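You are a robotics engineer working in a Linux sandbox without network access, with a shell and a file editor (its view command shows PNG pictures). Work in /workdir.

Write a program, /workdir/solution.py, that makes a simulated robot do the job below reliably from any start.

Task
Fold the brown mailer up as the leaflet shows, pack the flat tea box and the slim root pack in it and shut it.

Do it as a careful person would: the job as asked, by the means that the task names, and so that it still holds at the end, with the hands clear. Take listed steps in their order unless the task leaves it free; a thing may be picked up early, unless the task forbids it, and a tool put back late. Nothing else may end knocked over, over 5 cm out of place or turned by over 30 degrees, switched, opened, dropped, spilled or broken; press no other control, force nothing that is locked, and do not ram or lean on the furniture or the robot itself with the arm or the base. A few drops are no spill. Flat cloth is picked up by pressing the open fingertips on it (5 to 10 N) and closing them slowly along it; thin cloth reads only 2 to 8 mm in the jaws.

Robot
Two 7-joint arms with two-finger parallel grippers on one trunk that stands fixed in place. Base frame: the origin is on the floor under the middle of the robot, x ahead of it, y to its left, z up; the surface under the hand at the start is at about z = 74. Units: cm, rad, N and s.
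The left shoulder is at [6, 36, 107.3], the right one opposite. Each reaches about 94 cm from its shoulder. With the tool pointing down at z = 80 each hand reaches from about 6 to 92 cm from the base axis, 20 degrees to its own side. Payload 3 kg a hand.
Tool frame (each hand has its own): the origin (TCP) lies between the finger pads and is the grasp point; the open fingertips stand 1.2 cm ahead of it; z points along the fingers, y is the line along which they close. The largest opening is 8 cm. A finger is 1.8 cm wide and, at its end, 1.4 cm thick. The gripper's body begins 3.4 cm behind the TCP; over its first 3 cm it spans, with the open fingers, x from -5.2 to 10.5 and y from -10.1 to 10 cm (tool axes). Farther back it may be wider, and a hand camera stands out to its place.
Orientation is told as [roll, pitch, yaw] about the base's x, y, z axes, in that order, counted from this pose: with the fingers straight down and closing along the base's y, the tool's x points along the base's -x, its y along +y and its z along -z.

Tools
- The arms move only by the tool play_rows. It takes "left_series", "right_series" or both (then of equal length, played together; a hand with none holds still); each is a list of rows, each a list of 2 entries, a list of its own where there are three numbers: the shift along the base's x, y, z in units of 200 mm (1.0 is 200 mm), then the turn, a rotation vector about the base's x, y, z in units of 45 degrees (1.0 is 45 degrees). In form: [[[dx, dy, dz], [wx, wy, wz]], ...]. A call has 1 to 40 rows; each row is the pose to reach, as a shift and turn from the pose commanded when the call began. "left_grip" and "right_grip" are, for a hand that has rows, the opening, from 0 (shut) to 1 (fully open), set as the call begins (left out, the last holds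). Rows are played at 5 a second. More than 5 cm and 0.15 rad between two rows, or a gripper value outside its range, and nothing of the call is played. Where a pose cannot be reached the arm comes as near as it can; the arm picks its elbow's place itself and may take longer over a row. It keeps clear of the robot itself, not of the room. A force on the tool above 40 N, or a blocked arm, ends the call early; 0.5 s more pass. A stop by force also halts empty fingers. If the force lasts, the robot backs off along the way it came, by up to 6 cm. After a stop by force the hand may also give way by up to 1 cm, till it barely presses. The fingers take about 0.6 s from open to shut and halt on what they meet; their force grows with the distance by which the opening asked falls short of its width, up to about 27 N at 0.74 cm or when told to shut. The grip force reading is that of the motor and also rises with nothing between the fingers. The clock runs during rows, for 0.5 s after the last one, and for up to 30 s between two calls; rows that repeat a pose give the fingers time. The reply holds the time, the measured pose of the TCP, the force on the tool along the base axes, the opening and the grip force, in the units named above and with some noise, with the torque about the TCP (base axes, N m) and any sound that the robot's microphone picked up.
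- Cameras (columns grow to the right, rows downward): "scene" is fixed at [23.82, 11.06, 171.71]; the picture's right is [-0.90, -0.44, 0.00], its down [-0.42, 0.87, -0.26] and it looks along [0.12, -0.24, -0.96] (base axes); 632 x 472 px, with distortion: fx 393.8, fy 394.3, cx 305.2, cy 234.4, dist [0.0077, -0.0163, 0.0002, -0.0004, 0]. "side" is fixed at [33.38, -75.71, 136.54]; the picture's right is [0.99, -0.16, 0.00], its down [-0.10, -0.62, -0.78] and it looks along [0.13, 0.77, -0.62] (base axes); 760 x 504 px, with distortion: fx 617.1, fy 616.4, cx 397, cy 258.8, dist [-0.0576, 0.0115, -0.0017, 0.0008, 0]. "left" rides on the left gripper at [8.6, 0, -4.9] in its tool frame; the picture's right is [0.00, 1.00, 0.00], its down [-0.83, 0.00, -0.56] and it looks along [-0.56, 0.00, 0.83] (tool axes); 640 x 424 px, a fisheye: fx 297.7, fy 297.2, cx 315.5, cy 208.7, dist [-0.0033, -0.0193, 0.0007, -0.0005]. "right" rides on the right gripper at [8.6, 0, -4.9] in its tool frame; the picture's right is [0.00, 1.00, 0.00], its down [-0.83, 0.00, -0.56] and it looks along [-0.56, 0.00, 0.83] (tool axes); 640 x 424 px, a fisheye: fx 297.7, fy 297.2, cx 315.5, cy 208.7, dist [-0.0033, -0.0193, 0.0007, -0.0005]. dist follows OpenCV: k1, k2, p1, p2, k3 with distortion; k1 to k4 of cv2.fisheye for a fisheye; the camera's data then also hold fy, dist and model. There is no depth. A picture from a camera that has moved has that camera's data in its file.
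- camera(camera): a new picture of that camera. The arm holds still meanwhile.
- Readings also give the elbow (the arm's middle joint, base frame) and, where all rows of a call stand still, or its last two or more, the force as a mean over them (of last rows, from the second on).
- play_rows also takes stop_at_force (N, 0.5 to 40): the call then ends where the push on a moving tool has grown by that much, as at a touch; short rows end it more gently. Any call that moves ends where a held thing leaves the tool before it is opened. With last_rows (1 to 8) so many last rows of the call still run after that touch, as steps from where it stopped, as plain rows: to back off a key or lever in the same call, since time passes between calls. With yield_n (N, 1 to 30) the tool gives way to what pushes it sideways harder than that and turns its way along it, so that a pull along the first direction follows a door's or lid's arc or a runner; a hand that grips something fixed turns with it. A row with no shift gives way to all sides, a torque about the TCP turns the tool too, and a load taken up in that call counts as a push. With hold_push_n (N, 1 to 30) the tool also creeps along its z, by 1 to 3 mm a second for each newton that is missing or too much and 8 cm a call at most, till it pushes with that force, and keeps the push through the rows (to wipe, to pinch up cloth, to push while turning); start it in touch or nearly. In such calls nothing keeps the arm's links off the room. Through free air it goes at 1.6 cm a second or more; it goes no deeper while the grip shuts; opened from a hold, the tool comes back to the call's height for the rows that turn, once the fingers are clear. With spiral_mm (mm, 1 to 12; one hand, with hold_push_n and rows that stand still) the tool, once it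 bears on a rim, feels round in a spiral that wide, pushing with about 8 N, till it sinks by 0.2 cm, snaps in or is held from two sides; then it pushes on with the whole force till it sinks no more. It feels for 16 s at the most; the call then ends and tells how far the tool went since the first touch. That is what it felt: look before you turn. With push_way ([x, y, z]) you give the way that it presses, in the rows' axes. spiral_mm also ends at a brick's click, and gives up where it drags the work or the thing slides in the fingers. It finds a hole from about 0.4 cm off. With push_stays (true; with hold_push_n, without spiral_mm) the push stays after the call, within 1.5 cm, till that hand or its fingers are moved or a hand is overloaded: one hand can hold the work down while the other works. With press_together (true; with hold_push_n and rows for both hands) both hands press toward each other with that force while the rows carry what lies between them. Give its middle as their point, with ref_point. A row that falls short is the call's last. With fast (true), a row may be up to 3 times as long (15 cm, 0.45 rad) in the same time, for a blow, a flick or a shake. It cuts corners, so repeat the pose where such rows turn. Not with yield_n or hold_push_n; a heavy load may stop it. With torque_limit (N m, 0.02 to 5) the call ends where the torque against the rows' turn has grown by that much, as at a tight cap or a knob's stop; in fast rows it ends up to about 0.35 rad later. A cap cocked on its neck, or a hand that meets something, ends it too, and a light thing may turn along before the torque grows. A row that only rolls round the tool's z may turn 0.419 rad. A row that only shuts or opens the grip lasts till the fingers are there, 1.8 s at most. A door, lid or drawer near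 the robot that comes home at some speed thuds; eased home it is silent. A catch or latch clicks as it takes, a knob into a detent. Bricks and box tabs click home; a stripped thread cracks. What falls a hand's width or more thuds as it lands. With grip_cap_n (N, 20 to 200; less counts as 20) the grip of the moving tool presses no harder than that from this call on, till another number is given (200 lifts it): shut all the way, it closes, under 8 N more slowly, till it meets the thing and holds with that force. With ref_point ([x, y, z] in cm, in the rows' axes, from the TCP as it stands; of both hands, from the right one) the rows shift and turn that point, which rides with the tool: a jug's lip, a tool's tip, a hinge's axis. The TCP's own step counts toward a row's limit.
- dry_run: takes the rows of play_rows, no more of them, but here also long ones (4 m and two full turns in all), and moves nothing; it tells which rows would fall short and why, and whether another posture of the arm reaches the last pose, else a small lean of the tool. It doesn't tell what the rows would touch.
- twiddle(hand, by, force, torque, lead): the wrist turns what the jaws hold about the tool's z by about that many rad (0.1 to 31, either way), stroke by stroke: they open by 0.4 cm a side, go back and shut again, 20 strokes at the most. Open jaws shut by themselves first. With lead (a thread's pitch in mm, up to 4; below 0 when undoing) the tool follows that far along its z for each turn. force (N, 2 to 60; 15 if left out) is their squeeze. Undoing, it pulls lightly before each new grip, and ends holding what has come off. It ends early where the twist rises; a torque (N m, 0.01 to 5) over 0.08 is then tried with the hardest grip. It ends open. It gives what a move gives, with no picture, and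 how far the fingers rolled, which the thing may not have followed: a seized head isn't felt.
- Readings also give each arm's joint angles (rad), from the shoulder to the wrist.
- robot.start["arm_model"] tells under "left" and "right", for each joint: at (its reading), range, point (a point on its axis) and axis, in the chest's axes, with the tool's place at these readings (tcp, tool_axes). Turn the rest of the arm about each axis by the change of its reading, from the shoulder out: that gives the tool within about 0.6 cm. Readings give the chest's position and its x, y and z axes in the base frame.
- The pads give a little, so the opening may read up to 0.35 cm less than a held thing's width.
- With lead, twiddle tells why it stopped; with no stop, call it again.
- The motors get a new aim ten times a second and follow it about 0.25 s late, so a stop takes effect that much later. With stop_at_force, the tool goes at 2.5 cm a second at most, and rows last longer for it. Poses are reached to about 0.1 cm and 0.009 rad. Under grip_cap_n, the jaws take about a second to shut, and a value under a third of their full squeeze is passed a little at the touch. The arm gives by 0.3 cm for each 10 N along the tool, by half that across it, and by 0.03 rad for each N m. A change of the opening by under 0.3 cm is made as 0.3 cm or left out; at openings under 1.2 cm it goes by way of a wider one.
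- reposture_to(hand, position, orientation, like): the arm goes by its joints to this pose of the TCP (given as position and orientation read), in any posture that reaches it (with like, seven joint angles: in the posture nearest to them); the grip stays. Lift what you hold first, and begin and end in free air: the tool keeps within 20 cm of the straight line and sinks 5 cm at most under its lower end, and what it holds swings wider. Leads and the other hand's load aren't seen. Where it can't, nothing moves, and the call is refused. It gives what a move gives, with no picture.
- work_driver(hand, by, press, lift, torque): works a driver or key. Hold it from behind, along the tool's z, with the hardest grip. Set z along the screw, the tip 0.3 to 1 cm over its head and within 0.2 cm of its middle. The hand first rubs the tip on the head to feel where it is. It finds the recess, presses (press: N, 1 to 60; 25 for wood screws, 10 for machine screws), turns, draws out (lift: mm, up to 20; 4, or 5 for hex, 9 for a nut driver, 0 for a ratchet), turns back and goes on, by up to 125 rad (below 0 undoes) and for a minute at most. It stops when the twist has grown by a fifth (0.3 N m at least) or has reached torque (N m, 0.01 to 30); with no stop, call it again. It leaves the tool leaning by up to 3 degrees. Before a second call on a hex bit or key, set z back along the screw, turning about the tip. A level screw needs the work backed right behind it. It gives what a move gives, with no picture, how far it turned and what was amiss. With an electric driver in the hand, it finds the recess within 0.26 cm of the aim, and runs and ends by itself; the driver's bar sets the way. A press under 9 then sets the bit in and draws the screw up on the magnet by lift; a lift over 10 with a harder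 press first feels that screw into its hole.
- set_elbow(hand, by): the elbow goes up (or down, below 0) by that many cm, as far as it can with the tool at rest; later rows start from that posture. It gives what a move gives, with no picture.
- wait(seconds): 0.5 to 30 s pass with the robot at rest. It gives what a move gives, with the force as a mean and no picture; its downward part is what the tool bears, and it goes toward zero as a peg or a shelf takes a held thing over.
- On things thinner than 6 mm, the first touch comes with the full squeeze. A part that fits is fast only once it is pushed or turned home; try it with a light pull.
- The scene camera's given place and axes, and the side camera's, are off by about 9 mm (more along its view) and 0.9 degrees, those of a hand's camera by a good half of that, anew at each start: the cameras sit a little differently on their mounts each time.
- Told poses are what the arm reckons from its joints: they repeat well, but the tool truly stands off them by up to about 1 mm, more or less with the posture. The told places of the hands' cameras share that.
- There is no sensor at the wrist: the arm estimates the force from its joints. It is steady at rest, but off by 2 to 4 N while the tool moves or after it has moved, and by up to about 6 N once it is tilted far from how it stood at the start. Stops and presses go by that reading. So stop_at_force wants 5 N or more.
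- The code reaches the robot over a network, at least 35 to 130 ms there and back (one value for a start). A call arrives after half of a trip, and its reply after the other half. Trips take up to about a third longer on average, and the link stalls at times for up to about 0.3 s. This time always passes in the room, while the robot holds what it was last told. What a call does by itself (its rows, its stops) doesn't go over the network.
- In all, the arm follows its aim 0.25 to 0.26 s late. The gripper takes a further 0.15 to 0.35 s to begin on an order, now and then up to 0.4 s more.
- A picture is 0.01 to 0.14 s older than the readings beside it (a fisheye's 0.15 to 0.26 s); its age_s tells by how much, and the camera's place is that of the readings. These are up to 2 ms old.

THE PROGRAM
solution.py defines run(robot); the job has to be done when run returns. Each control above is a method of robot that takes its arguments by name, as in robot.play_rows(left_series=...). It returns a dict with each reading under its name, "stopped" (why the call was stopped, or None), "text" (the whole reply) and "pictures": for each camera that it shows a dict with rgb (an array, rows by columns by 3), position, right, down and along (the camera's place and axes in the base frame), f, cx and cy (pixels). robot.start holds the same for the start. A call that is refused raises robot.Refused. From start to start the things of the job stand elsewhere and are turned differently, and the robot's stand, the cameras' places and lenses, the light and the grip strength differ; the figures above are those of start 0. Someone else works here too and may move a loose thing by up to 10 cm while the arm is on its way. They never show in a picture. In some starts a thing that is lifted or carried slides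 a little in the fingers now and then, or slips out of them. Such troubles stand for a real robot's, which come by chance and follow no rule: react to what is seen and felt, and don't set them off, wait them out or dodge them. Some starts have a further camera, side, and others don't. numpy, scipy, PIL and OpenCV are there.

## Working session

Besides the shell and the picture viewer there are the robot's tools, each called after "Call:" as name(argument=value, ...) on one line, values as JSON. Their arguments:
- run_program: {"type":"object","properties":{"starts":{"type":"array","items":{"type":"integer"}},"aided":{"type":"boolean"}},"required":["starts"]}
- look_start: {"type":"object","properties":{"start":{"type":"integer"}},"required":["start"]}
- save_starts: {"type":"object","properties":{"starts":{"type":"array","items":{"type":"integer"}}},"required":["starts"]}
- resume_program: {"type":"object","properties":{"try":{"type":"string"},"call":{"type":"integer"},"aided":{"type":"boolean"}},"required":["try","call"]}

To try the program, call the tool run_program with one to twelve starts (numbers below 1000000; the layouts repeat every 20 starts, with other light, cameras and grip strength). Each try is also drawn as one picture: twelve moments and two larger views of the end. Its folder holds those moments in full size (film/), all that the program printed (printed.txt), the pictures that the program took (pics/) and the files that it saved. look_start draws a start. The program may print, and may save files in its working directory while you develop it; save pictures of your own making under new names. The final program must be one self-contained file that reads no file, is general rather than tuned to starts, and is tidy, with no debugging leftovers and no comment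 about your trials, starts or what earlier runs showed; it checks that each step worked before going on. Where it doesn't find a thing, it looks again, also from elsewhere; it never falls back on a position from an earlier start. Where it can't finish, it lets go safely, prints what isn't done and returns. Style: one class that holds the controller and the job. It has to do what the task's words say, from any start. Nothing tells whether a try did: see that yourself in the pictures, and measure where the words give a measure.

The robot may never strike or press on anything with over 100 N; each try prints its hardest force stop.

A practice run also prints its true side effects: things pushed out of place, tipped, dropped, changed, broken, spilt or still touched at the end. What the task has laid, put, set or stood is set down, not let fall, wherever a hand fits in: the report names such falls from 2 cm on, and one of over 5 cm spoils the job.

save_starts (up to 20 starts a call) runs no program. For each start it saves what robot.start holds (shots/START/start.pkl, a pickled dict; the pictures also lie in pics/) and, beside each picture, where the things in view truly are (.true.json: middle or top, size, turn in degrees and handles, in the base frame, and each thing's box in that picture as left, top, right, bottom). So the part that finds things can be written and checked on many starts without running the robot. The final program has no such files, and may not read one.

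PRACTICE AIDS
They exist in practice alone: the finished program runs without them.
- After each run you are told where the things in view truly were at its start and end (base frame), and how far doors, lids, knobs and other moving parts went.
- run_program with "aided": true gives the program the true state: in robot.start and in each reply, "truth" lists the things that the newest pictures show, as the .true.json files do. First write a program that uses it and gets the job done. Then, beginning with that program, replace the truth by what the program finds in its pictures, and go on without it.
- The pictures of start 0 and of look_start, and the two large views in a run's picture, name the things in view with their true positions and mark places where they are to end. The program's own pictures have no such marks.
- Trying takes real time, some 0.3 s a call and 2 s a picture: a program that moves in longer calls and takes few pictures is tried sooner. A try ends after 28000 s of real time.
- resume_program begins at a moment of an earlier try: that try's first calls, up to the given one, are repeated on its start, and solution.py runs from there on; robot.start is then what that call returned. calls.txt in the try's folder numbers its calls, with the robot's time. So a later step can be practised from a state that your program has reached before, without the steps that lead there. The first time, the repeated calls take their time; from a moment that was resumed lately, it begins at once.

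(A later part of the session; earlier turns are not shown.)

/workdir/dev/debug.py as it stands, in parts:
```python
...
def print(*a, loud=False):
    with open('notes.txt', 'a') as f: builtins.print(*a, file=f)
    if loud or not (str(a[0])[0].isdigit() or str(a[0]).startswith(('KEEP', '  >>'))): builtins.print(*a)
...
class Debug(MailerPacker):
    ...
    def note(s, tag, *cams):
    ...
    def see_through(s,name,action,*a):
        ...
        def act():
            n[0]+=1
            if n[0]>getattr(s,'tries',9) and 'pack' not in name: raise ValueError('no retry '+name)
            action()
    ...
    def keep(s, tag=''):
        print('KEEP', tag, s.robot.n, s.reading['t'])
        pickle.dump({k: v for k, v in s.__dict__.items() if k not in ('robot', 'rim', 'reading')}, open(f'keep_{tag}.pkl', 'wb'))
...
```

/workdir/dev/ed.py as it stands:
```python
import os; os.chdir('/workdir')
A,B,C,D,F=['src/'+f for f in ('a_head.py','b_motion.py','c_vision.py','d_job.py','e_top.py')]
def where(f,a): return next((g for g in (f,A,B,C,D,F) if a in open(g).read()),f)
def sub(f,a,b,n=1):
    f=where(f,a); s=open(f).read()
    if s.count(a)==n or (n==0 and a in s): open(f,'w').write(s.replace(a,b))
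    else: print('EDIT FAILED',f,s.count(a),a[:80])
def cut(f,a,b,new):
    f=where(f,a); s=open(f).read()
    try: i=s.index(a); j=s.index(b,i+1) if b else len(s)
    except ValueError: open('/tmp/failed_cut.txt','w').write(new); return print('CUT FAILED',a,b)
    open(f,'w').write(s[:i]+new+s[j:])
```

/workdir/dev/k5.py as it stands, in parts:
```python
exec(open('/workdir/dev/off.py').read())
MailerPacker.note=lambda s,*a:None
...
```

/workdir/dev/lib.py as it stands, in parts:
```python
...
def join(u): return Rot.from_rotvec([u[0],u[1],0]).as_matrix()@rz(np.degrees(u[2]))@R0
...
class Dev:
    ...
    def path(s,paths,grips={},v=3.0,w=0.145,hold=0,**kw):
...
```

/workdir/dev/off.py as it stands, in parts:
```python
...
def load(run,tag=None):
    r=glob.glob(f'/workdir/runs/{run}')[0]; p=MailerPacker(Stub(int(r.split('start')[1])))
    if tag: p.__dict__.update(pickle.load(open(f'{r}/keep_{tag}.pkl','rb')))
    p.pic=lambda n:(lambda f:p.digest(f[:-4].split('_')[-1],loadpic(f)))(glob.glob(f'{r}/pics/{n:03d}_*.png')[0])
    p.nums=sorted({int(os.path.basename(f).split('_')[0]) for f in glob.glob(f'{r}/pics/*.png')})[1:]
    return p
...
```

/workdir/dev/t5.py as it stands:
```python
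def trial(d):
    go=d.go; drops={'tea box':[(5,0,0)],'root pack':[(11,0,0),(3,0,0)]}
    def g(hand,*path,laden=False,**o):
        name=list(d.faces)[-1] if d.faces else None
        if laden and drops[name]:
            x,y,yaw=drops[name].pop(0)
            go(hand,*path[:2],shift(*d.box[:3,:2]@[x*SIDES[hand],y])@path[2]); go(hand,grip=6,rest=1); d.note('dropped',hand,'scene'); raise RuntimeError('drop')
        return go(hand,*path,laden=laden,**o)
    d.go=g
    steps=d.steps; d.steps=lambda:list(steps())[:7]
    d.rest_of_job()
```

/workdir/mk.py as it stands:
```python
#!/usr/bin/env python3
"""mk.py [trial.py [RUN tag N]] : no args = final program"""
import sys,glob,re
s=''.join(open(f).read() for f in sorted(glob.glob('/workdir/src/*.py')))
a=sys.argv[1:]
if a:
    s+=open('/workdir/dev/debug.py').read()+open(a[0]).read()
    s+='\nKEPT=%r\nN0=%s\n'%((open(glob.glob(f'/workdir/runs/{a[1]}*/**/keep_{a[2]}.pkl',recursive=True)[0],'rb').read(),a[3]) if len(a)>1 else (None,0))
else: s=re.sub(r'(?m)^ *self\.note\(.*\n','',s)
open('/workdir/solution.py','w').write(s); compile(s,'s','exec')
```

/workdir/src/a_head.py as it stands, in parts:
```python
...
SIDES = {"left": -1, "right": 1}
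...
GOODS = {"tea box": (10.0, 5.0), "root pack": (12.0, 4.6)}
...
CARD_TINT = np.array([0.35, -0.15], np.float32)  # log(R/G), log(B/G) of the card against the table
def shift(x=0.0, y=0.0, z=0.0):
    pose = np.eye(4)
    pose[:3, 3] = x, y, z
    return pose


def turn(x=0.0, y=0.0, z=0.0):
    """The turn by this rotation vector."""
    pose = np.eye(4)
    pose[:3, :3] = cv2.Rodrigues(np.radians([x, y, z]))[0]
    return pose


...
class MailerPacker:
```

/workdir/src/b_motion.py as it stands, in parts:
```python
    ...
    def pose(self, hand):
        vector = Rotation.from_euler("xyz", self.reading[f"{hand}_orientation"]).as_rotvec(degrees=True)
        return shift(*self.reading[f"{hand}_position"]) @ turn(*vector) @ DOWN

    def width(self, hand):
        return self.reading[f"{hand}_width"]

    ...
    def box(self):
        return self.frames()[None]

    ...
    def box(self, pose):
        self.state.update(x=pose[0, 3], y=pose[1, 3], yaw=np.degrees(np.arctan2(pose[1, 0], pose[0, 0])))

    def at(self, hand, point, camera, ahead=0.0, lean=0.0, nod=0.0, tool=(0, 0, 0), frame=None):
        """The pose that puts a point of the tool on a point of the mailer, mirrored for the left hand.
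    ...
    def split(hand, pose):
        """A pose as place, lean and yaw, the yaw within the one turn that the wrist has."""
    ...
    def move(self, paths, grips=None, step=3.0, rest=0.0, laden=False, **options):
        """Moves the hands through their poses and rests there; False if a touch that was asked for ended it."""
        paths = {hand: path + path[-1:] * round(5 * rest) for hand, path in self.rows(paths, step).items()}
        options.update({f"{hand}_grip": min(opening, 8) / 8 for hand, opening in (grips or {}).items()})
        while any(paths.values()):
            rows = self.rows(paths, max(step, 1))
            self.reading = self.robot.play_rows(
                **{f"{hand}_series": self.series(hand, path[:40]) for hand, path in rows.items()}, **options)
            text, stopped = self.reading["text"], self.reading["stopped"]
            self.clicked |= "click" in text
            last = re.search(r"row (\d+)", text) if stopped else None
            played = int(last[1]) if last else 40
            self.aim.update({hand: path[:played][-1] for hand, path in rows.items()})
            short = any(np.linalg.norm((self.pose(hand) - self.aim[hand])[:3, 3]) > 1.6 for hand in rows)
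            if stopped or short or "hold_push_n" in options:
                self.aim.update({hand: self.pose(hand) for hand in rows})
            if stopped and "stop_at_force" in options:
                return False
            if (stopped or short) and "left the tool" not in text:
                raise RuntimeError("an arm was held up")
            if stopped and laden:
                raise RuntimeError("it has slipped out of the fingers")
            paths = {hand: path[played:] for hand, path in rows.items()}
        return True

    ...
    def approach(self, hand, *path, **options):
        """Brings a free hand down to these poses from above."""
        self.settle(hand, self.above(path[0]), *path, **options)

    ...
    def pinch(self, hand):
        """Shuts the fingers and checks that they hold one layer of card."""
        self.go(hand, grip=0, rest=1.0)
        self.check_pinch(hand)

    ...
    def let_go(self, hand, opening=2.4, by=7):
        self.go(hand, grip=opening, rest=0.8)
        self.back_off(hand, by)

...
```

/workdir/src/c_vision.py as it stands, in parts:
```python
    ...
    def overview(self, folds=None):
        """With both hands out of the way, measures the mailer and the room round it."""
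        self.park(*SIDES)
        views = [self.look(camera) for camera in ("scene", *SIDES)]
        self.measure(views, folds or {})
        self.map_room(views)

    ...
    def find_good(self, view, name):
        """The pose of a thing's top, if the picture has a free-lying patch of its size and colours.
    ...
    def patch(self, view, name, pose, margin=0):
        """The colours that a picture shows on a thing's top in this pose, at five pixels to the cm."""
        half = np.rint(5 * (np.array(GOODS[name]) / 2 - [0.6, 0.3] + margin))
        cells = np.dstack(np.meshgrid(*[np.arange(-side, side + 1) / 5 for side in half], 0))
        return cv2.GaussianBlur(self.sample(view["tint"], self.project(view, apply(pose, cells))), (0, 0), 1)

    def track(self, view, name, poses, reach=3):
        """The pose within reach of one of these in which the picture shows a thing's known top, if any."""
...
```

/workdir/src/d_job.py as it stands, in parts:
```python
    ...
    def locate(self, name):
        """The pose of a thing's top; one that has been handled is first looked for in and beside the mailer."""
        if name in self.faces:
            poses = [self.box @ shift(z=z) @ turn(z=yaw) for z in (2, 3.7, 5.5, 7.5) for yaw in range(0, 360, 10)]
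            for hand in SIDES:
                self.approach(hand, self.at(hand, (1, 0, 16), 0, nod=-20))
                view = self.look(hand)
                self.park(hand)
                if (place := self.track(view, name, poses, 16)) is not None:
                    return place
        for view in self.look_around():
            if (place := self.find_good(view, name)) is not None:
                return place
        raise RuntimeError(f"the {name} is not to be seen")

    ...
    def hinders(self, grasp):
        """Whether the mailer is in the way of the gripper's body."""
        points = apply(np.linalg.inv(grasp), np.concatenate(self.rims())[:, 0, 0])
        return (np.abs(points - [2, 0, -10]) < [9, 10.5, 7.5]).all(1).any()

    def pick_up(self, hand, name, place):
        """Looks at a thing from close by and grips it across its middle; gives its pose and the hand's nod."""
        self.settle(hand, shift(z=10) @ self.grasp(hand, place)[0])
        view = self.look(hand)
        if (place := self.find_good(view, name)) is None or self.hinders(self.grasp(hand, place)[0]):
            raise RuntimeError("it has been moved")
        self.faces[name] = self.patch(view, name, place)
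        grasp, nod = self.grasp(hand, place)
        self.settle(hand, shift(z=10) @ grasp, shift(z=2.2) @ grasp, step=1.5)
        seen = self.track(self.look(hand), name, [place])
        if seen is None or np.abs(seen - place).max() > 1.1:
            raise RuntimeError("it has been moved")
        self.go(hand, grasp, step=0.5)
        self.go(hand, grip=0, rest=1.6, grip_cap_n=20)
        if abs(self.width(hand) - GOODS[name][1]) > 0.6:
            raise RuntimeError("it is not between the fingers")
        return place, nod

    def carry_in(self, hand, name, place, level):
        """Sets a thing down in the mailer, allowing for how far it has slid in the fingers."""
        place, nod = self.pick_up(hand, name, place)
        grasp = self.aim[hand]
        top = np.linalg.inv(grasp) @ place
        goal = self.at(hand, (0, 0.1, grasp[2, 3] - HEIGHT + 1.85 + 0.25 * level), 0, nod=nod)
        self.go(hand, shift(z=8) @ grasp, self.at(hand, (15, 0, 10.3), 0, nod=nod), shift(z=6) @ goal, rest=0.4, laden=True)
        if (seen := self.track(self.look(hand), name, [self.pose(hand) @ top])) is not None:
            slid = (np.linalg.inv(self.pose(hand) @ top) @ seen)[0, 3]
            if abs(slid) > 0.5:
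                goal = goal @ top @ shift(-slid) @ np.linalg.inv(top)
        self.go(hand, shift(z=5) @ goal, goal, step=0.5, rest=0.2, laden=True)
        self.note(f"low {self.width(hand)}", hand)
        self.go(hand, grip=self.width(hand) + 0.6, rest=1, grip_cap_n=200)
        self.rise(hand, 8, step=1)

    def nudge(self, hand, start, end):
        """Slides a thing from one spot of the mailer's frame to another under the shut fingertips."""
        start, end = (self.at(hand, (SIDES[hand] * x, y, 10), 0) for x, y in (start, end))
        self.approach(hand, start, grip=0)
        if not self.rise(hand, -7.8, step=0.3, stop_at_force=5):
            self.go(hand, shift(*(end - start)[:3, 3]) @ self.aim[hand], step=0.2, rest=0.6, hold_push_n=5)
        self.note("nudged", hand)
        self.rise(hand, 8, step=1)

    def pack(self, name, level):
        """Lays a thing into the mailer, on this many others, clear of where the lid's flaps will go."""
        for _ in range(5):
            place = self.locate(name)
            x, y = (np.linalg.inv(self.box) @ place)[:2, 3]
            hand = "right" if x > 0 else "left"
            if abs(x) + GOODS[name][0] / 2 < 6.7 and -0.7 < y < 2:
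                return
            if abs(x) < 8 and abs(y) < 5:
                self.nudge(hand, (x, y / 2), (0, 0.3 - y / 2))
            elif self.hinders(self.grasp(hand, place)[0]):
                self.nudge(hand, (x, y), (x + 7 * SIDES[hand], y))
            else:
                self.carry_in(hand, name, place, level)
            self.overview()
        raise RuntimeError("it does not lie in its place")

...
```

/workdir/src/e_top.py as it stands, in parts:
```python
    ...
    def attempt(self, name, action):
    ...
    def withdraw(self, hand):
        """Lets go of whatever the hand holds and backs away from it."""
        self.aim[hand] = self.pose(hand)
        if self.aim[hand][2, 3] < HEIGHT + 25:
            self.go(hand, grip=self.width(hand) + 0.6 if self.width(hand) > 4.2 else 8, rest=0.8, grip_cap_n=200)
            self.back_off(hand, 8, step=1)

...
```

Call:
resume_program(try="063_start0", call=217, aided=true)

```text
start 0: the program ran to its end; ended at 514 s after 58 calls; force stops 0; side effects: parcel front is still touched; parcel back is still touched; picture: runs/065_start0/film.png
truly, at the start (base frame, cm): brown mailer middle [38.0, -7.6, 74.1], turned -110.0 degrees; flat tea box middle [43.3, -32.7, 74.8], turned -162.0 degrees; brown mailer inside top [38.4, -7.7, 74.3], turned -110.0 degrees; slim root pack middle [40.9, 21.9, 74.8], turned -169.0 degrees; brown mailer right lid wing middle [49.0, -20.9, 74.1], turned to 0.0 degrees (shut 90.0, open 0.0); muslin middle [47.8, -47.4, 75.8], its own corners [[56.9, -49.3, 74.5], [53.3, -42.4, 74.1], [40.3, -40.4, 74.1], [44.0, -56.9, 74.1]], 23% lying open; brown mailer right back ear middle [41.7, -19.0, 74.1], turned to 0.0 degrees (shut 90.0, open 0.0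); brown mailer right inner wall middle [32.2, -23.6, 74.1], turned to -0.0 degrees (shut 90.0, open 0.0); brown mailer right wall top middle [33.3, -20.7, 74.1], turned to -0.0 degrees (shut 90.0, open 0.0); brown mailer right outer wall middle [34.4, -17.7, 74.1], turned to -0.0 degrees (shut 90.0, open 0.0); brown mailer left inner wall middle [43.8, 8.4, 74.1], turned to -0.0 degrees (shut 90.0, open 0.0); brown mailer left wall top middle [42.7, 5.5, 74.1], turned to -0.0 degrees (shut 90.0, open 0.0); brown mailer lid middle [52.0, -12.6, 74.1], turned to -0.0 degrees (shut 90.0, open 0.0); brown mailer left back ear middle [48.1, -1.2, 74.1], turned to 0.0 degrees (shut 90.0, open 0.0); brown mailer back wall middle [45.1, -10.2, 74.1], turned to -0.0 degrees (shut 90.0, open 0.0); brown mailer left outer wall middle [41.6, 2.5, 74.1], turned to -0.0 degrees (shut 90.0, open 0.0)
truly, at the end (base frame, cm): brown mailer middle [47.0, -40.1, 96.6], turned -99.0 degrees; flat tea box middle [45.1, -43.3, 100.5], turned -98.0 degrees; brown mailer inside top [47.4, -40.1, 96.8], turned -99.0 degrees; slim root pack middle [32.1, 23.2, 74.8], turned -165.0 degrees; brown mailer back wall middle [52.1, -41.0, 99.4], turned to 78.6 degrees (shut 90.0, open 0.0); brown mailer front wall middle [41.8, -39.3, 99.3], turned to 78.5 degrees (shut 90.0, open 0.0); brown mailer left inner wall middle [48.1, -33.1, 99.8], turned to 99.8 degrees (shut 90.0, open 0.0); brown mailer right inner wall middle [45.8, -47.2, 99.5], turned to 99.8 degrees (shut 90.0, open 0.0); brown mailer left wall top middle [48.2, -32.8, 102.5], turned to 79.4 degrees (shut 90.0, open 0.0); brown mailer left outer wall middle [48.2, -32.4, 99.7], turned to 89.4 degrees (shut 90.0, open 0.0);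 brown mailer right wall top middle [45.7, -47.6, 102.2], turned to 79.4 degrees (shut 90.0, open 0.0); brown mailer left back ear middle [51.4, -33.2, 99.8], turned to 89.2 degrees (shut 90.0, open 0.0); brown mailer left front ear middle [45.0, -32.2, 99.8], turned to 89.2 degrees (shut 90.0, open 0.0); brown mailer right outer wall middle [45.7, -47.9, 99.3], turned to 89.4 degrees (shut 90.0, open 0.0); brown mailer right back ear middle [48.9, -48.1, 99.5], turned to 89.2 degrees (shut 90.0, open 0.0); brown mailer right front ear middle [42.6, -47.0, 99.4], turned to 89.2 degrees (shut 90.0, open 0.0)
truly, parts that move: brown mailer right lid wing turns from 90 (shut) to 0 (open) degrees: 0 at the start, 0 to 0 on the way, 0 at the end; brown mailer right back ear turns from 90 (shut) to 0 (open) degrees: 0 at the start, -9.6 to 139.3 on the way, 89.2 at the end; brown mailer right inner wall turns from 90 (shut) to 0 (open) degrees: -0 at the start, -0 to 99.8 on the way, 99.8 at the end; brown mailer right wall top turns from 90 (shut) to 0 (open) degrees: -0 at the start, -2.3 to 98 on the way, 79.4 at the end; brown mailer right outer wall turns from 90 (shut) to 0 (open) degrees: -0 at the start, -0 to 90.4 on the way, 89.4 at the end; brown mailer left inner wall turns from 90 (shut) to 0 (open) degrees: -0 at the start, -0 to 99.8 on the way, 99.8 at the end; brown mailer left wall top turns from 90 (shut) to 0 (open) degrees: -0 at the start, -3.6 to 99.4 on the way, 79.4 at the end; brown mailer lid turns from 90 (shut) to 0 (open) degrees: -0 at the start, -123.2 to 0.1 on the way, -74 at the end
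pack the tea box: drop
pack the tea box: an arm was held up
pack the tea box: an arm was held up
let go: an arm was held up
pack the tea box: an arm was held up
let go: an arm was held up
FAILED pack the tea box
```

```bash
cd /workdir && cat > dev/nt <<'E'
#!/bin/bash
# nt RUN [from-regex [n]] : notes without the e(...) column
sed -E 's/ e\(-?0\.[0-3][0-9],-?0\.[0-3][0-9],-?[01]\.[0-9]\)//; s/; the commanded pose.*//; s/  +/ /g' /workdir/runs/$1*/notes.txt | grep -m1 -A${3:-999} -E "${2:-.}" | cut -c1-160
E
chmod +x dev/nt; dev/nt 065
```

```text
220 tea box 0.77 43.25 -32.5 18 b91 Lp91
222 tea box 0.96 43.25 -32.75 18 b89
224 track 0.95 [-0. 0. 0.] tea(31.7,3.8,0.8,-69,t0) roo(-23.5,-10.4,0.8,-72,t0)
230 dropped Li89 tea(3.6,-0.5,4.1,-1,t39)
pack the tea box: drop
231 trouble
238 measured 2 0.004 89 89 -74 72
242 track 0.89 [ 3.2 -0.4 3.5]
pack the tea box: an arm was held up
246 trouble
253 measured 6 0.000 89 89 -74 72 e(10.32,-34.72,-21.7) tilt1 f78 b78 Lp79 Li100 Rp79 Ri100 tea(13.0,-37.3,26.4,-21,t38) roo(-54.8,-35.2,0.8,-88,t0)
 >> 254 484.1 ['left hand out of reach, approached as far as the arm can: row 18 (row 18: the arm is stretched; short by 1.1 cm and 0.0 rad)']
pack the tea box: an arm was held up
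255 trouble e(10.32,-34.72,-21.7) tilt1
 >> 257 486.5 ['left hand out of reach, approached as far as the arm can: row 1 (row 1: the arm is stretched; short by 0.8 cm and 0.0 rad)']
let go: an arm was held up
258 trouble e(10.32,-34.72,-21.7) tilt1
264 measured 2 0.000 89 89 -74 72 e(10.25,-34.60,-21.7) tilt1
 >> 265 501.3 ['left hand out of reach, approached as far as the arm can: row 18 (row 18: the arm is stretched; short by 1.0 cm and 0.0 rad)']
pack the tea box: an arm was held up
266 trouble e(10.25,-34.60,-21.7) tilt1
 >> 268 503.7 ['left hand out of reach, approached as far as the arm can: row 1 (row 1: the arm is stretched; short by 0.7 cm and 0.0 rad)']
let go: an arm was held up
269 trouble e(10.25,-34.60,-21.7) tilt1
275 measured 2 0.000 89 89 -74 72 e(10.25,-34.60,-21.7) tilt1
FAILED pack the tea box
```

```bash
cd /workdir && python3 - <<'E'
exec(open('/workdir/dev/ed.py').read())
cut(B,'            short = any(','            if stopped and "stop_at_force"','''            pressing = "hold_push_n" in options
            short = not pressing and any(np.abs(self.pose(hand) - self.aim[hand]).max() > 1.5 for hand in rows)
            if stopped or short or pressing:
                self.aim.update({hand: self.pose(hand) for hand in rows})
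''')
sub(F,'grip=self.width(hand) + 0.6 if self.width(hand) > 4.2 else 8,','grip=max(self.width(hand) + 0.6, 2.4),')
E
./mk.py dev/t5.py 063_start0 4 217
```

```text
(no output)
```

Call:
resume_program(try="063_start0", call=217, aided=true)

```text
start 0: the program ran to its end; ended at 904 s after 248 calls; force stops 0; side effects: none; picture: runs/066_start0/film.png
truly, at the start (base frame, cm): brown mailer middle [38.0, -7.6, 74.1], turned -110.0 degrees; flat tea box middle [43.3, -32.7, 74.8], turned -162.0 degrees; brown mailer inside top [38.4, -7.7, 74.3], turned -110.0 degrees; slim root pack middle [40.9, 21.9, 74.8], turned -169.0 degrees; brown mailer right lid wing middle [49.0, -20.9, 74.1], turned to 0.0 degrees (shut 90.0, open 0.0); muslin middle [47.8, -47.4, 75.8], its own corners [[56.9, -49.3, 74.5], [53.3, -42.4, 74.1], [40.3, -40.4, 74.1], [44.0, -56.9, 74.1]], 23% lying open; brown mailer right back ear middle [41.7, -19.0, 74.1], turned to 0.0 degrees (shut 90.0, open 0.0); brown mailer right inner wall middle [32.2, -23.6, 74.1], turned to -0.0 degrees (shut 90.0, open 0.0); brown mailer right wall top middle [33.3, -20.7, 74.1], turned to -0.0 degrees (shut 90.0, open 0.0); brown mailer right outer wall middle [34.4, -17.7, 74.1], turned to -0.0 degrees (shut 90.0, open 0.0); brown mailer left inner wall middle [43.8, 8.4, 74.1], turned to -0.0 degrees (shut 90.0, open 0.0); brown mailer left wall top middle [42.7, 5.5, 74.1], turned to -0.0 degrees (shut 90.0, open 0.0); brown mailer lid middle [52.0, -12.6, 74.1], turned to -0.0 degrees (shut 90.0, open 0.0); brown mailer left back ear middle [48.1, -1.2, 74.1], turned to 0.0 degrees (shut 90.0, open 0.0); brown mailer back wall middle [45.1, -10.2, 74.1], turned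 to -0.0 degrees (shut 90.0, open 0.0); brown mailer left outer wall middle [41.6, 2.5, 74.1], turned to -0.0 degrees (shut 90.0, open 0.0)
truly, at the end (base frame, cm): brown mailer middle [40.7, -3.5, 74.1], turned -90.0 degrees; flat tea box middle [40.8, -8.1, 78.5], turned -90.0 degrees; brown mailer inside top [41.1, -3.5, 74.3], turned -90.0 degrees; slim root pack middle [32.1, 23.2, 74.8], turned -165.0 degrees; muslin middle [47.8, -47.4, 75.8], its own corners [[56.9, -49.3, 74.5], [53.3, -42.4, 74.1], [40.3, -40.4, 74.1], [44.0, -56.9, 74.1]], 23% lying open; folded yellow t-shirt middle [49.2, 52.3, 76.9], turned -93.0 degrees; folded yellow t-shirt middle [51.0, 52.7, 74.9], turned -95.0 degrees; brown mailer right lid wing middle [49.9, -12.2, 81.0], turned to 0.0 degrees (shut 90.0, open 0.0); brown mailer right wall top middle [40.8, -11.1, 79.8], turned to 91.0 degrees (shut 90.0, open 0.0); brown mailer right outer wall middle [40.8, -11.4, 77.0], turned to 89.5 degrees (shut 90.0, open 0.0); brown mailer right inner wall middle [40.8, -10.7, 77.1], turned to 88.3 degrees (shut 90.0, open 0.0); steel platter middle [50.3, -68.6, 75.2], turned -94.0 degrees; basket middle [32.9, -67.4, 76.5], turned -94.0 degrees; brown mailer left lid wing middle [49.8, 5.3, 80.9], turned to -1.5 degrees (shut 90.0, open 0.0); brown mailer tuck flap middle [54.4, -3.4, 84.5], turned to 70.6 degrees (shut 90.0, open 0.0); brown mailer lid middle [49.8, -3.5, 81.0], turned to -75.1 degrees (shut 90.0, open 0.0)
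truly, parts that move: brown mailer right lid wing turns from 90 (shut) to 0 (open) degrees: 0 at the start, 0 to 0 on the way, 0 at the end; brown mailer right back ear turns from 90 (shut) to 0 (open) degrees: 0 at the start, 0 to 89.4 on the way, 89.4 at the end; brown mailer right inner wall turns from 90 (shut) to 0 (open) degrees: -0 at the start, -0 to 89.2 on the way, 88.3 at the end; brown mailer right wall top turns from 90 (shut) to 0 (open) degrees: -0 at the start, -0 to 91 on the way, 91 at the end; brown mailer right outer wall turns from 90 (shut) to 0 (open) degrees: -0 at the start, -0 to 89.5 on the way, 89.5 at the end; brown mailer left inner wall turns from 90 (shut) to 0 (open) degrees: -0 at the start, -0 to 88.6 on the way, 88.6 at the end; brown mailer left wall top turns from 90 (shut) to 0 (open) degrees: -0 at the start, -0 to 90.6 on the way, 90.6 at the end; brown mailer lid turns from 90 (shut) to 0 (open) degrees: -0 at the start, -80.8 to -0 on the way, -75.1 at the end
pack the tea box: drop
pack the tea box: it does not lie in its place
pack the tea box: it does not lie in its place
pack the tea box: it does not lie in its place
FAILED pack the tea box
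```

```bash
cd /workdir && dev/nt 066 dropped
```

```text
230 dropped Li89 tea(4.4,0.0,4.4,0,t44)
pack the tea box: drop
231 trouble
238 measured 2 0.004 89 89 -74 72
242 track 0.87 [4.4 0. 3.5]
246 nudged l-81
252 measured 2 0.004 89 89 -75 72 l-75
256 track 0.88 [4.4 0. 3.5]
260 nudged l-81
266 measured 2 0.004 90 89 -75 72 l-75
270 track 0.87 [ 4.6 -0. 3.5]
274 nudged tilt1 l-78
280 measured 2 0.004 90 89 -75 72 f89 l-75
284 track 0.87 [4.6 0. 3.5]
288 nudged
294 measured 2 0.004 90 89 -75 72
298 track 0.87 [4.6 0. 3.5]
302 nudged tilt1 l-80
308 measured 2 0.005 90 89 -75 72 l-75 roo(-23.8,-10.3,0.8,-72,t0)
pack the tea box: it does not lie in its place
309 trouble
313 measured 2 0.004 90 89 -75 72
317 track 0.86 [ 4.6 -0. 3.5]
321 nudged
327 measured 2 0.004 90 89 -74 72
332 track 0.86 [4.8 0. 3.5]
336 nudged
342 measured 2 0.004 90 89 -75 72
346 track 0.87 [4.6 0. 3.5]
350 nudged
356 measured 2 0.004 90 89 -75 72
360 track 0.86 [4.8 0. 3.5]
364 nudged tilt2 l-78 tea(4.7,0.1,4.6,3,t46)
370 measured 2 0.004 89 89 -75 72 l-75 roo(-24.1,-10.1,0.8,-72,t0)
374 track 0.86 [4.8 0. 3.5]
378 nudged
384 measured 2 0.004 89 89 -75 72
pack the tea box: it does not lie in its place
385 trouble
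389 measured 2 0.005 89 89 -75 72
393 track 0.86 [4.8 0. 3.5]
397 nudged
403 measured 2 0.005 89 90 -75 72 roo(-24.5,-9.7,0.8,-73,t0)
407 track 0.87 [4.8 0. 3.5]
411 nudged e(0.75,-0.15,0.8) tea(5.4,-0.1,4.5,1,t46)
417 measured 2 0.004 90 89 -75 72 tea(4.6,-0.1,4.5,0,t46) roo(-25.3,-9.4,0.8,-74,t0)
421 track 0.87 [ 4.8 -0. 3.5]
425 nudged e(0.61,-0.08,0.1) tilt2 l-78 tea(5.1,0.1,4.6,2,t46)
431 measured 2 0.004 89 89 -75 72 l-75 tea(4.6,-0.1,4.5,-0,t46) roo(-25.9,-9.2,0.8,-74,t0)
436 track 0.87 [4.8 0. 3.5]
440 nudged e(0.47,-0.13,0.7) tilt3 l-78 tea(5.1,0.1,4.7,4,t46)
446 measured 2 0.004 89 89 -75 72 l-75 tea(4.6,-0.0,4.5,0,t46) roo(-26.4,-9.0,0.8,-75,t0)
450 track 0.87 [4.8 0. 3.5]
454 nudged
460 measured 2 0.003 89 89 -75 72 roo(-26.7,-8.6,0.8,-75,t0)
pack the tea box: it does not lie in its place
461 trouble
465 measured 2 0.003 89 90 -75 72
FAILED pack the tea box
```

```bash
cd /workdir && python3 - <<'E'
exec(open('/workdir/dev/ed.py').read())
sub(D,'''    def nudge(self''','''    def lift_out(self, hand, y):
        """Takes a thing that leans on a side wall and lays it on the table again."""
        def fingers(x, z):
            return self.at(hand, (x, y, z), 0)

        self.approach(hand, fingers(7.4, 11))
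        self.go(hand, fingers(7.4, 7.4), step=0.5, stop_at_force=8)
        self.go(hand, grip=0, rest=1.6, grip_cap_n=20)
        self.go(hand, fingers(7.4, 17), fingers(24, 17), fingers(24, 11), step=1.5)
        self.go(hand, fingers(24, 2.3), step=0.5, stop_at_force=10)
        self.note("laid", hand)
        self.let_go(hand, 8)

    def nudge(self''')
sub(D,'''            x, y = (np.linalg.inv(self.box) @ place)[:2, 3]''','''            x, y, z = (np.linalg.inv(self.box) @ place)[:3, 3]''')
sub(D,'''-0.7 < y < 2:
                return
            if abs(x) < 8''','''-0.7 < y < 2 and z < 6:
                return
            if z > 4.5:
                self.lift_out(hand, y)
            elif abs(x) < 8''')
sub(D,'(np.abs(points - [2, 0, -10]) < [9, 10.5, 7.5])','(np.abs(points - [2.6, 0, -10]) < [8.2, 10.5, 7.5])')
sub(D,'''rest=1, grip_cap_n=200)''','rest=1)')
sub(F,', grip_cap_n=200)',')')
sub(B,'''self.go(hand, grip=0, rest=1.0)''','''self.go(hand, grip=0, rest=1.0, grip_cap_n=200)''')
sub('dev/debug.py'," and 'pack' not in name:"," +3*('pack' in name):")
E
cat > dev/t5.py <<'E'
def trial(d):
    go=d.go; drops={'tea box':[],'root pack':[(10,0,0),(15,0,0),(3,0,0),(0.9,-0.9,-3)]}; n=[0]
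    def g(hand,*path,laden=False,**o):
        name=list(d.faces)[-1] if d.faces else None
        if 'stop_at_force' in o:
            n[0]+=1
            if n[0]>12: raise ValueError('enough')
        if laden and drops[name]:
            x,y,z=drops[name].pop(0); p=shift(*d.box[:3,:2]@[x*SIDES[hand],y])@path[2]
            go(hand,*path[:2],p,shift(z=z)@p); go(hand,grip=6,rest=1); d.note('dropped',hand,'scene'); raise RuntimeError('drop')
        return go(hand,*path,laden=laden,**o)
    d.go=g
    d.faces['tea box']=np.float32(pickle.loads(FACE))
    d.pack('tea box',0)
    for i in range(6):
        if d.attempt('x',lambda:d.pack('root pack',1)): break
        d.overview()
    d.keep('6')
E
python3 - <<'E'
exec(open('/workdir/dev/off.py').read())
MailerPacker.note=lambda s,*a:None
p=load('063_start0','4'); q=load('066_start0'); q.__dict__.update({k:v for k,v in p.__dict__.items() if k not in('pic','nums')})
v=q.pic(q.nums[0]) ; v=v if v['camera']=='right' else q.pic(q.nums[1])
open('/workdir/dev/t5.py','a').write('FACE=%r\n'%pickle.dumps(q.patch(v,'tea box',q.find_good(v,'tea box')).tolist()))
E
./mk.py dev/t5.py 063_start0 4 238
```

```text
(no output)
```

Call:
resume_program(try="066_start0", call=238, aided=true)

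```text
start 0: the program ran to its end; ended at 630 s after 87 calls; force stops 1, the hardest at 40 N; side effects: none; picture: runs/067_start0/film.png
truly, at the start (base frame, cm): brown mailer middle [38.0, -7.6, 74.1], turned -110.0 degrees; flat tea box middle [43.3, -32.7, 74.8], turned -162.0 degrees; brown mailer inside top [38.4, -7.7, 74.3], turned -110.0 degrees; slim root pack middle [40.9, 21.9, 74.8], turned -169.0 degrees; brown mailer right lid wing middle [49.0, -20.9, 74.1], turned to 0.0 degrees (shut 90.0, open 0.0); muslin middle [47.8, -47.4, 75.8], its own corners [[56.9, -49.3, 74.5], [53.3, -42.4, 74.1], [40.3, -40.4, 74.1], [44.0, -56.9, 74.1]], 23% lying open; brown mailer right back ear middle [41.7, -19.0, 74.1], turned to 0.0 degrees (shut 90.0, open 0.0); brown mailer right inner wall middle [32.2, -23.6, 74.1], turned to -0.0 degrees (shut 90.0, open 0.0); brown mailer right wall top middle [33.3, -20.7, 74.1], turned to -0.0 degrees (shut 90.0, open 0.0); brown mailer right outer wall middle [34.4, -17.7, 74.1], turned to -0.0 degrees (shut 90.0, open 0.0); brown mailer left inner wall middle [43.8, 8.4, 74.1], turned to -0.0 degrees (shut 90.0, open 0.0); brown mailer left wall top middle [42.7, 5.5, 74.1], turned to -0.0 degrees (shut 90.0, open 0.0); brown mailer lid middle [52.0, -12.6, 74.1], turned to -0.0 degrees (shut 90.0, open 0.0); brown mailer left back ear middle [48.1, -1.2, 74.1], turned to 0.0 degrees (shut 90.0, open 0.0); brown mailer back wall middle [45.1, -10.2, 74.1], turned to -0.0 degrees (shut 90.0, open 0.0); brown mailer left outer wall middle [41.6, 2.5, 74.1], turned to -0.0 degrees (shut 90.0, open 0.0)
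truly, at the end (base frame, cm): brown mailer middle [41.0, -0.8, 74.1], turned -94.0 degrees; flat tea box middle [40.5, -20.8, 74.8], turned -93.0 degrees; brown mailer inside top [41.4, -0.8, 74.3], turned -94.0 degrees; slim root pack middle [32.1, 23.2, 74.8], turned -165.0 degrees; muslin middle [47.8, -47.4, 75.8], its own corners [[56.9, -49.3, 74.5], [53.3, -42.4, 74.1], [40.3, -40.4, 74.1], [44.0, -56.9, 74.1]], 23% lying open; folded yellow t-shirt middle [49.2, 52.3, 76.9], turned -93.0 degrees; folded yellow t-shirt middle [51.0, 52.7, 74.9], turned -95.0 degrees; brown mailer right lid wing middle [49.4, -10.1, 81.0], turned to -0.6 degrees (shut 90.0, open 0.0); brown mailer left lid wing middle [50.6, 7.3, 80.9], turned to -1.5 degrees (shut 90.0, open 0.0); brown mailer right wall top middle [40.5, -8.3, 79.9], turned to 90.1 degrees (shut 90.0, open 0.0); steel platter middle [50.3, -68.6, 75.2], turned -94.0 degrees; brown mailer left wall top middle [41.5, 6.7, 79.8], turned to 90.6 degrees (shut 90.0, open 0.0); basket middle [32.9, -67.4, 76.5], turned -94.0 degrees; brown mailer right outer wall middle [40.4, -8.6, 77.0], turned to 89.5 degrees (shut 90.0, open 0.0); brown mailer right inner wall middle [40.5, -7.9, 77.1], turned to 89.2 degrees (shut 90.0, open 0.0); brown mailer left outer wall middle [41.5, 7.1, 77.0], turned to 89.5 degrees (shut 90.0, open 0.0)
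truly, parts that move: brown mailer right lid wing turns from 90 (shut) to 0 (open) degrees: 0 at the start, -0.6 to 0 on the way, -0.6 at the end; brown mailer right back ear turns from 90 (shut) to 0 (open) degrees: 0 at the start, 0 to 89.4 on the way, 89.4 at the end; brown mailer right inner wall turns from 90 (shut) to 0 (open) degrees: -0 at the start, -0 to 89.2 on the way, 89.2 at the end; brown mailer right wall top turns from 90 (shut) to 0 (open) degrees: -0 at the start, -0 to 90.1 on the way, 90.1 at the end; brown mailer right outer wall turns from 90 (shut) to 0 (open) degrees: -0 at the start, -0 to 89.5 on the way, 89.5 at the end; brown mailer left inner wall turns from 90 (shut) to 0 (open) degrees: -0 at the start, -0 to 88.6 on the way, 88.6 at the end; brown mailer left wall top turns from 90 (shut) to 0 (open) degrees: -0 at the start, -0 to 90.6 on the way, 90.6 at the end; brown mailer lid turns from 90 (shut) to 0 (open) degrees: -0 at the start, -78.9 to -0 on the way, -75.2 at the end
EXC ['pack:890'] RuntimeError: it does not lie in its place
```

```bash
cd /workdir && dev/nt 067 | grep -v -E 'measured|trouble|x: drop'
```

```text
243 track 0.87 [4.4 0. 3.5] Lp91 Li89 tea(4.4,0.0,4.4,0,t44) roo(-23.5,-10.4,0.8,-72,t0)
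249 laid tea(19.8,0.0,1.6,0,t9)
260 track 0.70 [14.8 0.2 3.5]
266 laid
277 track 0.72 [14.8 0.4 3.5]
 >> 282 545.9 ['stopped in row 18 (right hand): the force on the tool passed its limit at 40 N (the readings are from after the stop)
283 laid tea(19.9,0.5,0.8,0,t0)
294 track 0.70 [14.8 0.4 3.5]
300 laid
312 track 0.67 [15. 0.8 3.5]
318 laid f89
EXC ['pack:890'] RuntimeError: it does not lie in its place
```

```bash
cd /workdir && python3 - <<'E'
exec(open('/workdir/dev/ed.py').read())
sub(D,'''                if (place := self.track(view, name, poses, 16)) is not None:
''','''                place = self.track(view, name, poses, 16)
                if place is not None and np.linalg.norm((place - self.box)[:2, 3]) < 13:
''')
sub(D,'''        self.go(hand, grasp, step=0.5)
        self.go(hand, grip=0, rest=1.6, grip_cap_n=20)
        if abs(self.width(hand) - GOODS[name][1]) > 0.6:
            raise RuntimeError("it is not between the fingers")
''','''        self.grip_gently(hand, name, grasp)
''')
sub(D,'''    def pick_up(self''','''    def grip_gently(self, hand, name, grasp):
        self.go(hand, grasp, step=0.3, stop_at_force=10)
        self.go(hand, grip=0, rest=1.6, grip_cap_n=20)
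        if abs(self.width(hand) - GOODS[name][1]) > 0.6:
            raise RuntimeError("it is not between the fingers")

    def pick_up(self''')
sub(D,'''        self.go(hand, fingers(7.4, 7.4), step=0.5, stop_at_force=8)
        self.go(hand, grip=0, rest=1.6, grip_cap_n=20)
''','''        self.grip_gently(hand, name, fingers(7.4, 7.4))
''')
sub(D,'fingers(24, 2.3), step=0.5,','fingers(24, 2.1), step=0.3,')
sub(D,'lift_out(self, hand, y)','lift_out(self, hand, name, y)')
sub(D,'lift_out(hand, y)','lift_out(hand, name, y)')
sub(D,'-7.8, step=0.3, stop_at_force=5','-7.8, step=0.15, stop_at_force=5')
E
./mk.py dev/t5.py 063_start0 4 238
```

```text
(no output)
```

Call:
resume_program(try="066_start0", call=238, aided=true)

```text
start 0: the program ran to its end; ended at 551 s after 44 calls; force stops 0; side effects: none; picture: runs/068_start0/film.png
truly, at the start (base frame, cm): brown mailer middle [38.0, -7.6, 74.1], turned -110.0 degrees; flat tea box middle [43.3, -32.7, 74.8], turned -162.0 degrees; brown mailer inside top [38.4, -7.7, 74.3], turned -110.0 degrees; slim root pack middle [40.9, 21.9, 74.8], turned -169.0 degrees; brown mailer right lid wing middle [49.0, -20.9, 74.1], turned to 0.0 degrees (shut 90.0, open 0.0); muslin middle [47.8, -47.4, 75.8], its own corners [[56.9, -49.3, 74.5], [53.3, -42.4, 74.1], [40.3, -40.4, 74.1], [44.0, -56.9, 74.1]], 23% lying open; brown mailer right back ear middle [41.7, -19.0, 74.1], turned to 0.0 degrees (shut 90.0, open 0.0); brown mailer right inner wall middle [32.2, -23.6, 74.1], turned to -0.0 degrees (shut 90.0, open 0.0); brown mailer right wall top middle [33.3, -20.7, 74.1], turned to -0.0 degrees (shut 90.0, open 0.0); brown mailer right outer wall middle [34.4, -17.7, 74.1], turned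 to -0.0 degrees (shut 90.0, open 0.0); brown mailer left inner wall middle [43.8, 8.4, 74.1], turned to -0.0 degrees (shut 90.0, open 0.0); brown mailer left wall top middle [42.7, 5.5, 74.1], turned to -0.0 degrees (shut 90.0, open 0.0); brown mailer lid middle [52.0, -12.6, 74.1], turned to -0.0 degrees (shut 90.0, open 0.0); brown mailer left back ear middle [48.1, -1.2, 74.1], turned to 0.0 degrees (shut 90.0, open 0.0); brown mailer back wall middle [45.1, -10.2, 74.1], turned to -0.0 degrees (shut 90.0, open 0.0); brown mailer left outer wall middle [41.6, 2.5, 74.1], turned to -0.0 degrees (shut 90.0, open 0.0)
truly, at the end (base frame, cm): brown mailer middle [45.3, 1.4, 74.1], turned -94.0 degrees; flat tea box middle [40.1, -20.6, 74.8], turned -93.0 degrees; brown mailer inside top [45.7, 1.3, 74.3], turned -94.0 degrees; slim root pack middle [32.1, 23.2, 74.8], turned -165.0 degrees; brown mailer left wall top middle [45.7, 8.9, 79.8], turned to 90.6 degrees (shut 90.0, open 0.0); brown mailer left front ear middle [43.1, 9.0, 76.8], turned to 89.4 degrees (shut 90.0, open 0.0); brown mailer left inner wall middle [45.7, 8.5, 77.1], turned to 88.6 degrees (shut 90.0, open 0.0); brown mailer left outer wall middle [45.8, 9.2, 77.0], turned to 89.5 degrees (shut 90.0, open 0.0); brown mailer front wall middle [40.6, 1.7, 77.0], turned to 90.3 degrees (shut 90.0, open 0.0); brown mailer back wall middle [50.0, 1.1, 77.0], turned to 89.1 degrees (shut 90.0, open 0.0); brown mailer left lid wing middle [54.9, 9.5, 80.9], turned to -1.5 degrees (shut 90.0, open 0.0); brown mailer lid middle [54.4, 0.8, 80.9], turned to -75.2 degrees (shut 90.0, open 0.0); brown mailer right wall top middle [44.8, -6.1, 79.9], turned to 90.1 degrees (shut 90.0, open 0.0); brown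 mailer right inner wall middle [44.8, -5.8, 77.1], turned to 89.2 degrees (shut 90.0, open 0.0); brown mailer right front ear middle [42.2, -6.0, 76.8], turned to 89.4 degrees (shut 90.0, open 0.0); brown mailer right outer wall middle [44.8, -6.5, 77.0], turned to 89.5 degrees (shut 90.0, open 0.0)
truly, parts that move: brown mailer right lid wing turns from 90 (shut) to 0 (open) degrees: 0 at the start, -0.1 to 0 on the way, -0.1 at the end; brown mailer right back ear turns from 90 (shut) to 0 (open) degrees: 0 at the start, 0 to 89.4 on the way, 89.4 at the end; brown mailer right inner wall turns from 90 (shut) to 0 (open) degrees: -0 at the start, -0 to 89.2 on the way, 89.2 at the end; brown mailer right wall top turns from 90 (shut) to 0 (open) degrees: -0 at the start, -0 to 90.1 on the way, 90.1 at the end; brown mailer right outer wall turns from 90 (shut) to 0 (open) degrees: -0 at the start, -0 to 89.5 on the way, 89.5 at the end; brown mailer left inner wall turns from 90 (shut) to 0 (open) degrees: -0 at the start, -0 to 88.6 on the way, 88.6 at the end; brown mailer left wall top turns from 90 (shut) to 0 (open) degrees: -0 at the start, -0 to 90.6 on the way, 90.6 at the end; brown mailer lid turns from 90 (shut) to 0 (open) degrees: -0 at the start, -75.2 to -0 on the way, -75.2 at the end
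EXC ['pack:885', 'lift_out:861', 'grip_gently:822'] RuntimeError: it is not between the fingers
```

```bash
cd /workdir && dev/nt 068 | grep -v -E 'measured|trouble|x: drop'
```

```text
243 track 0.87 [4.4 0. 3.5] Lp91 Li89 tea(4.4,0.0,4.4,0,t44) roo(-23.5,-10.4,0.8,-72,t0)
249 laid tea(19.7,-0.1,1.5,0,t8)
260 track 0.69 [14.8 0. 3.5]
264 track 0.63 [ 2.6 -4.6 0. ]
269 nudged e(-2.42,3.97,-0.8) f90
279 track 0.63 [-0.8 -2. 5.5] e(-0.03,1.05,-0.6)
EXC ['pack:885', 'lift_out:861', 'grip_gently:822'] RuntimeError: it is not between the fingers
```

```bash
cd /workdir && cat >> dev/off.py <<'E'
def bycall(run,keep):
    p=load(run); r='/workdir/runs/'+run; p.__dict__.update(pickle.load(open(f'/workdir/runs/{keep[0]}/keep_{keep[1]}.pkl','rb')))
    cams=[int(c[0]) for c in map(str.split,open(r+'/calls.txt')) if c[3]=='camera']; P=dict(zip(cams[::-1],sorted({int(os.path.basename(f).split('_')[0]) for f in glob.glob(f'{r}/pics/*.png')}-{0})[::-1]))
    p.at_call=lambda n:p.pic(P[max(k for k in P if k<=n)]); p.cams=cams; p.log={o['n']:o for o in pickle.load(open(r+'/log.pkl','rb'))}; return p
MailerPacker.note=lambda s,*a:None
E
cat > dev/k5.py <<'E'
exec(open('/workdir/dev/off.py').read())
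def sc(I,T):
    n=cv2.matchTemplate(I,T,cv2.TM_CCOEFF_NORMED); v=T.var((0,1)).sum()*T[...,0].size
    return n,1-cv2.matchTemplate(I-CARD_TINT,T-CARD_TINT,cv2.TM_SQDIFF_NORMED),cv2.matchTemplate(I-CARD_TINT,T-CARD_TINT,cv2.TM_CCORR_NORMED),np.minimum(n,cv2.matchTemplate(I,T,cv2.TM_CCOEFF)/v)
def tr(p,v,name,face,poses,reach):
    best=[[] for _ in range(4)]
    for pose in poses:
        for b,s in zip(best,sc(p.patch(v,name,pose,reach),face)):
            _,m,_,sp=cv2.minMaxLoc(s); b.append((m,*(np.linalg.inv(poses[0])@pose@shift(*np.array(sp)/5-reach))[:3,3]))
    return ' '.join('%.2f(%.1f,%.1f,%.0f)'%max(b) for b in best)
FA={}
for run,tea,root in (('063_start0',221,241),('063_start14',232,253),('063_start7',231,273)):
    p=bycall(run,(run,5))
    for name,n in (('tea box',tea),('root pack',root)):
        a=p.at_call(n); place=p.find_good(a,name); FA[run[9:],name]=f=p.patch(a,name,place)
        print(run[9:],name,'near',tr(p,p.at_call(n+2),name,f,[place],3))
p=bycall('068_start0',('063_start0',4)); poses=[p.box @ shift(z=z) @ turn(z=yaw) for z in (2, 3.7, 5.5, 7.5) for yaw in range(0, 360, 10)]
for n in (243,264):
    for k,f in FA.items(): print(n,*k,tr(p,p.at_call(n),k[1],f,poses,13))
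E
python3 dev/k5.py
```

```text
0 tea box near 0.96(-0.0,0.0,0) 0.93(-0.0,0.0,0) 0.98(-0.0,0.0,0) 0.85(-0.0,0.0,0)
0 root pack near 0.82(0.4,-0.0,0) 0.72(0.4,-0.0,0) 0.87(0.4,-0.0,0) 0.62(0.4,-0.0,0)
14 tea box near 0.65(-0.2,0.2,0) 0.25(-0.2,0.2,0) 0.63(-0.2,0.2,0) 0.64(-0.4,0.2,0)
14 root pack near 0.92(0.2,-0.0,0) 0.79(0.2,-0.0,0) 0.90(0.2,-0.0,0) 0.81(0.2,-0.0,0)
7 tea box near 0.84(0.2,0.0,0) 0.83(0.2,0.0,0) 0.92(0.2,0.0,0) 0.84(0.2,0.0,0)
7 root pack near 0.88(0.2,-0.0,0) 0.81(0.2,-0.0,0) 0.91(0.2,-0.0,0) 0.76(0.2,-0.0,0)
243 0 tea box 0.87(4.4,-0.0,4) 0.78(4.6,-0.0,4) 0.93(4.4,-0.0,4) 0.71(3.0,-0.0,6)
243 0 root pack 0.67(7.8,11.0,6) 0.53(5.3,8.9,6) 0.81(7.8,11.0,6) 0.67(7.8,11.0,6)
243 14 tea box 0.71(2.8,2.0,6) 0.35(3.8,2.4,4) 0.74(2.8,2.0,6) 0.71(2.8,2.0,6)
243 14 root pack 0.59(7.1,11.0,6) 0.25(7.0,11.1,6) 0.66(7.1,11.0,6) 0.59(7.1,11.0,6)
243 7 tea box 0.89(4.4,0.2,4) 0.85(4.4,0.2,4) 0.95(4.4,0.2,4) 0.77(3.0,0.2,6)
243 7 root pack 0.59(7.1,11.0,6) 0.45(6.6,10.5,6) 0.75(7.1,11.0,6) 0.59(7.1,11.0,6)
264 0 tea box 0.62(2.6,-4.6,0) 0.00(18.3,1.6,6) 0.69(-9.0,-1.0,0) 0.30(14.1,2.2,0)
264 0 root pack 0.70(-7.2,10.4,6) 0.61(-7.1,10.2,6) 0.83(-7.1,10.2,6) 0.70(-7.2,10.4,6)
264 14 tea box 0.66(-3.7,11.7,6) 0.01(-10.0,0.2,0) 0.67(-9.6,0.2,0) 0.42(9.9,-1.9,6)
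264 14 root pack 0.57(-6.2,10.2,6) 0.28(-4.9,9.1,6) 0.65(-7.0,11.1,6) 0.55(-7.1,11.0,6)
264 7 tea box 0.63(2.6,-4.4,0) 0.00(18.3,1.6,6) 0.71(-9.0,0.0,0) 0.30(14.1,2.5,0)
264 7 root pack 0.59(-6.9,10.7,6) 0.49(-5.0,8.9,6) 0.75(-6.7,10.5,6) 0.59(-6.9,10.7,6)
```

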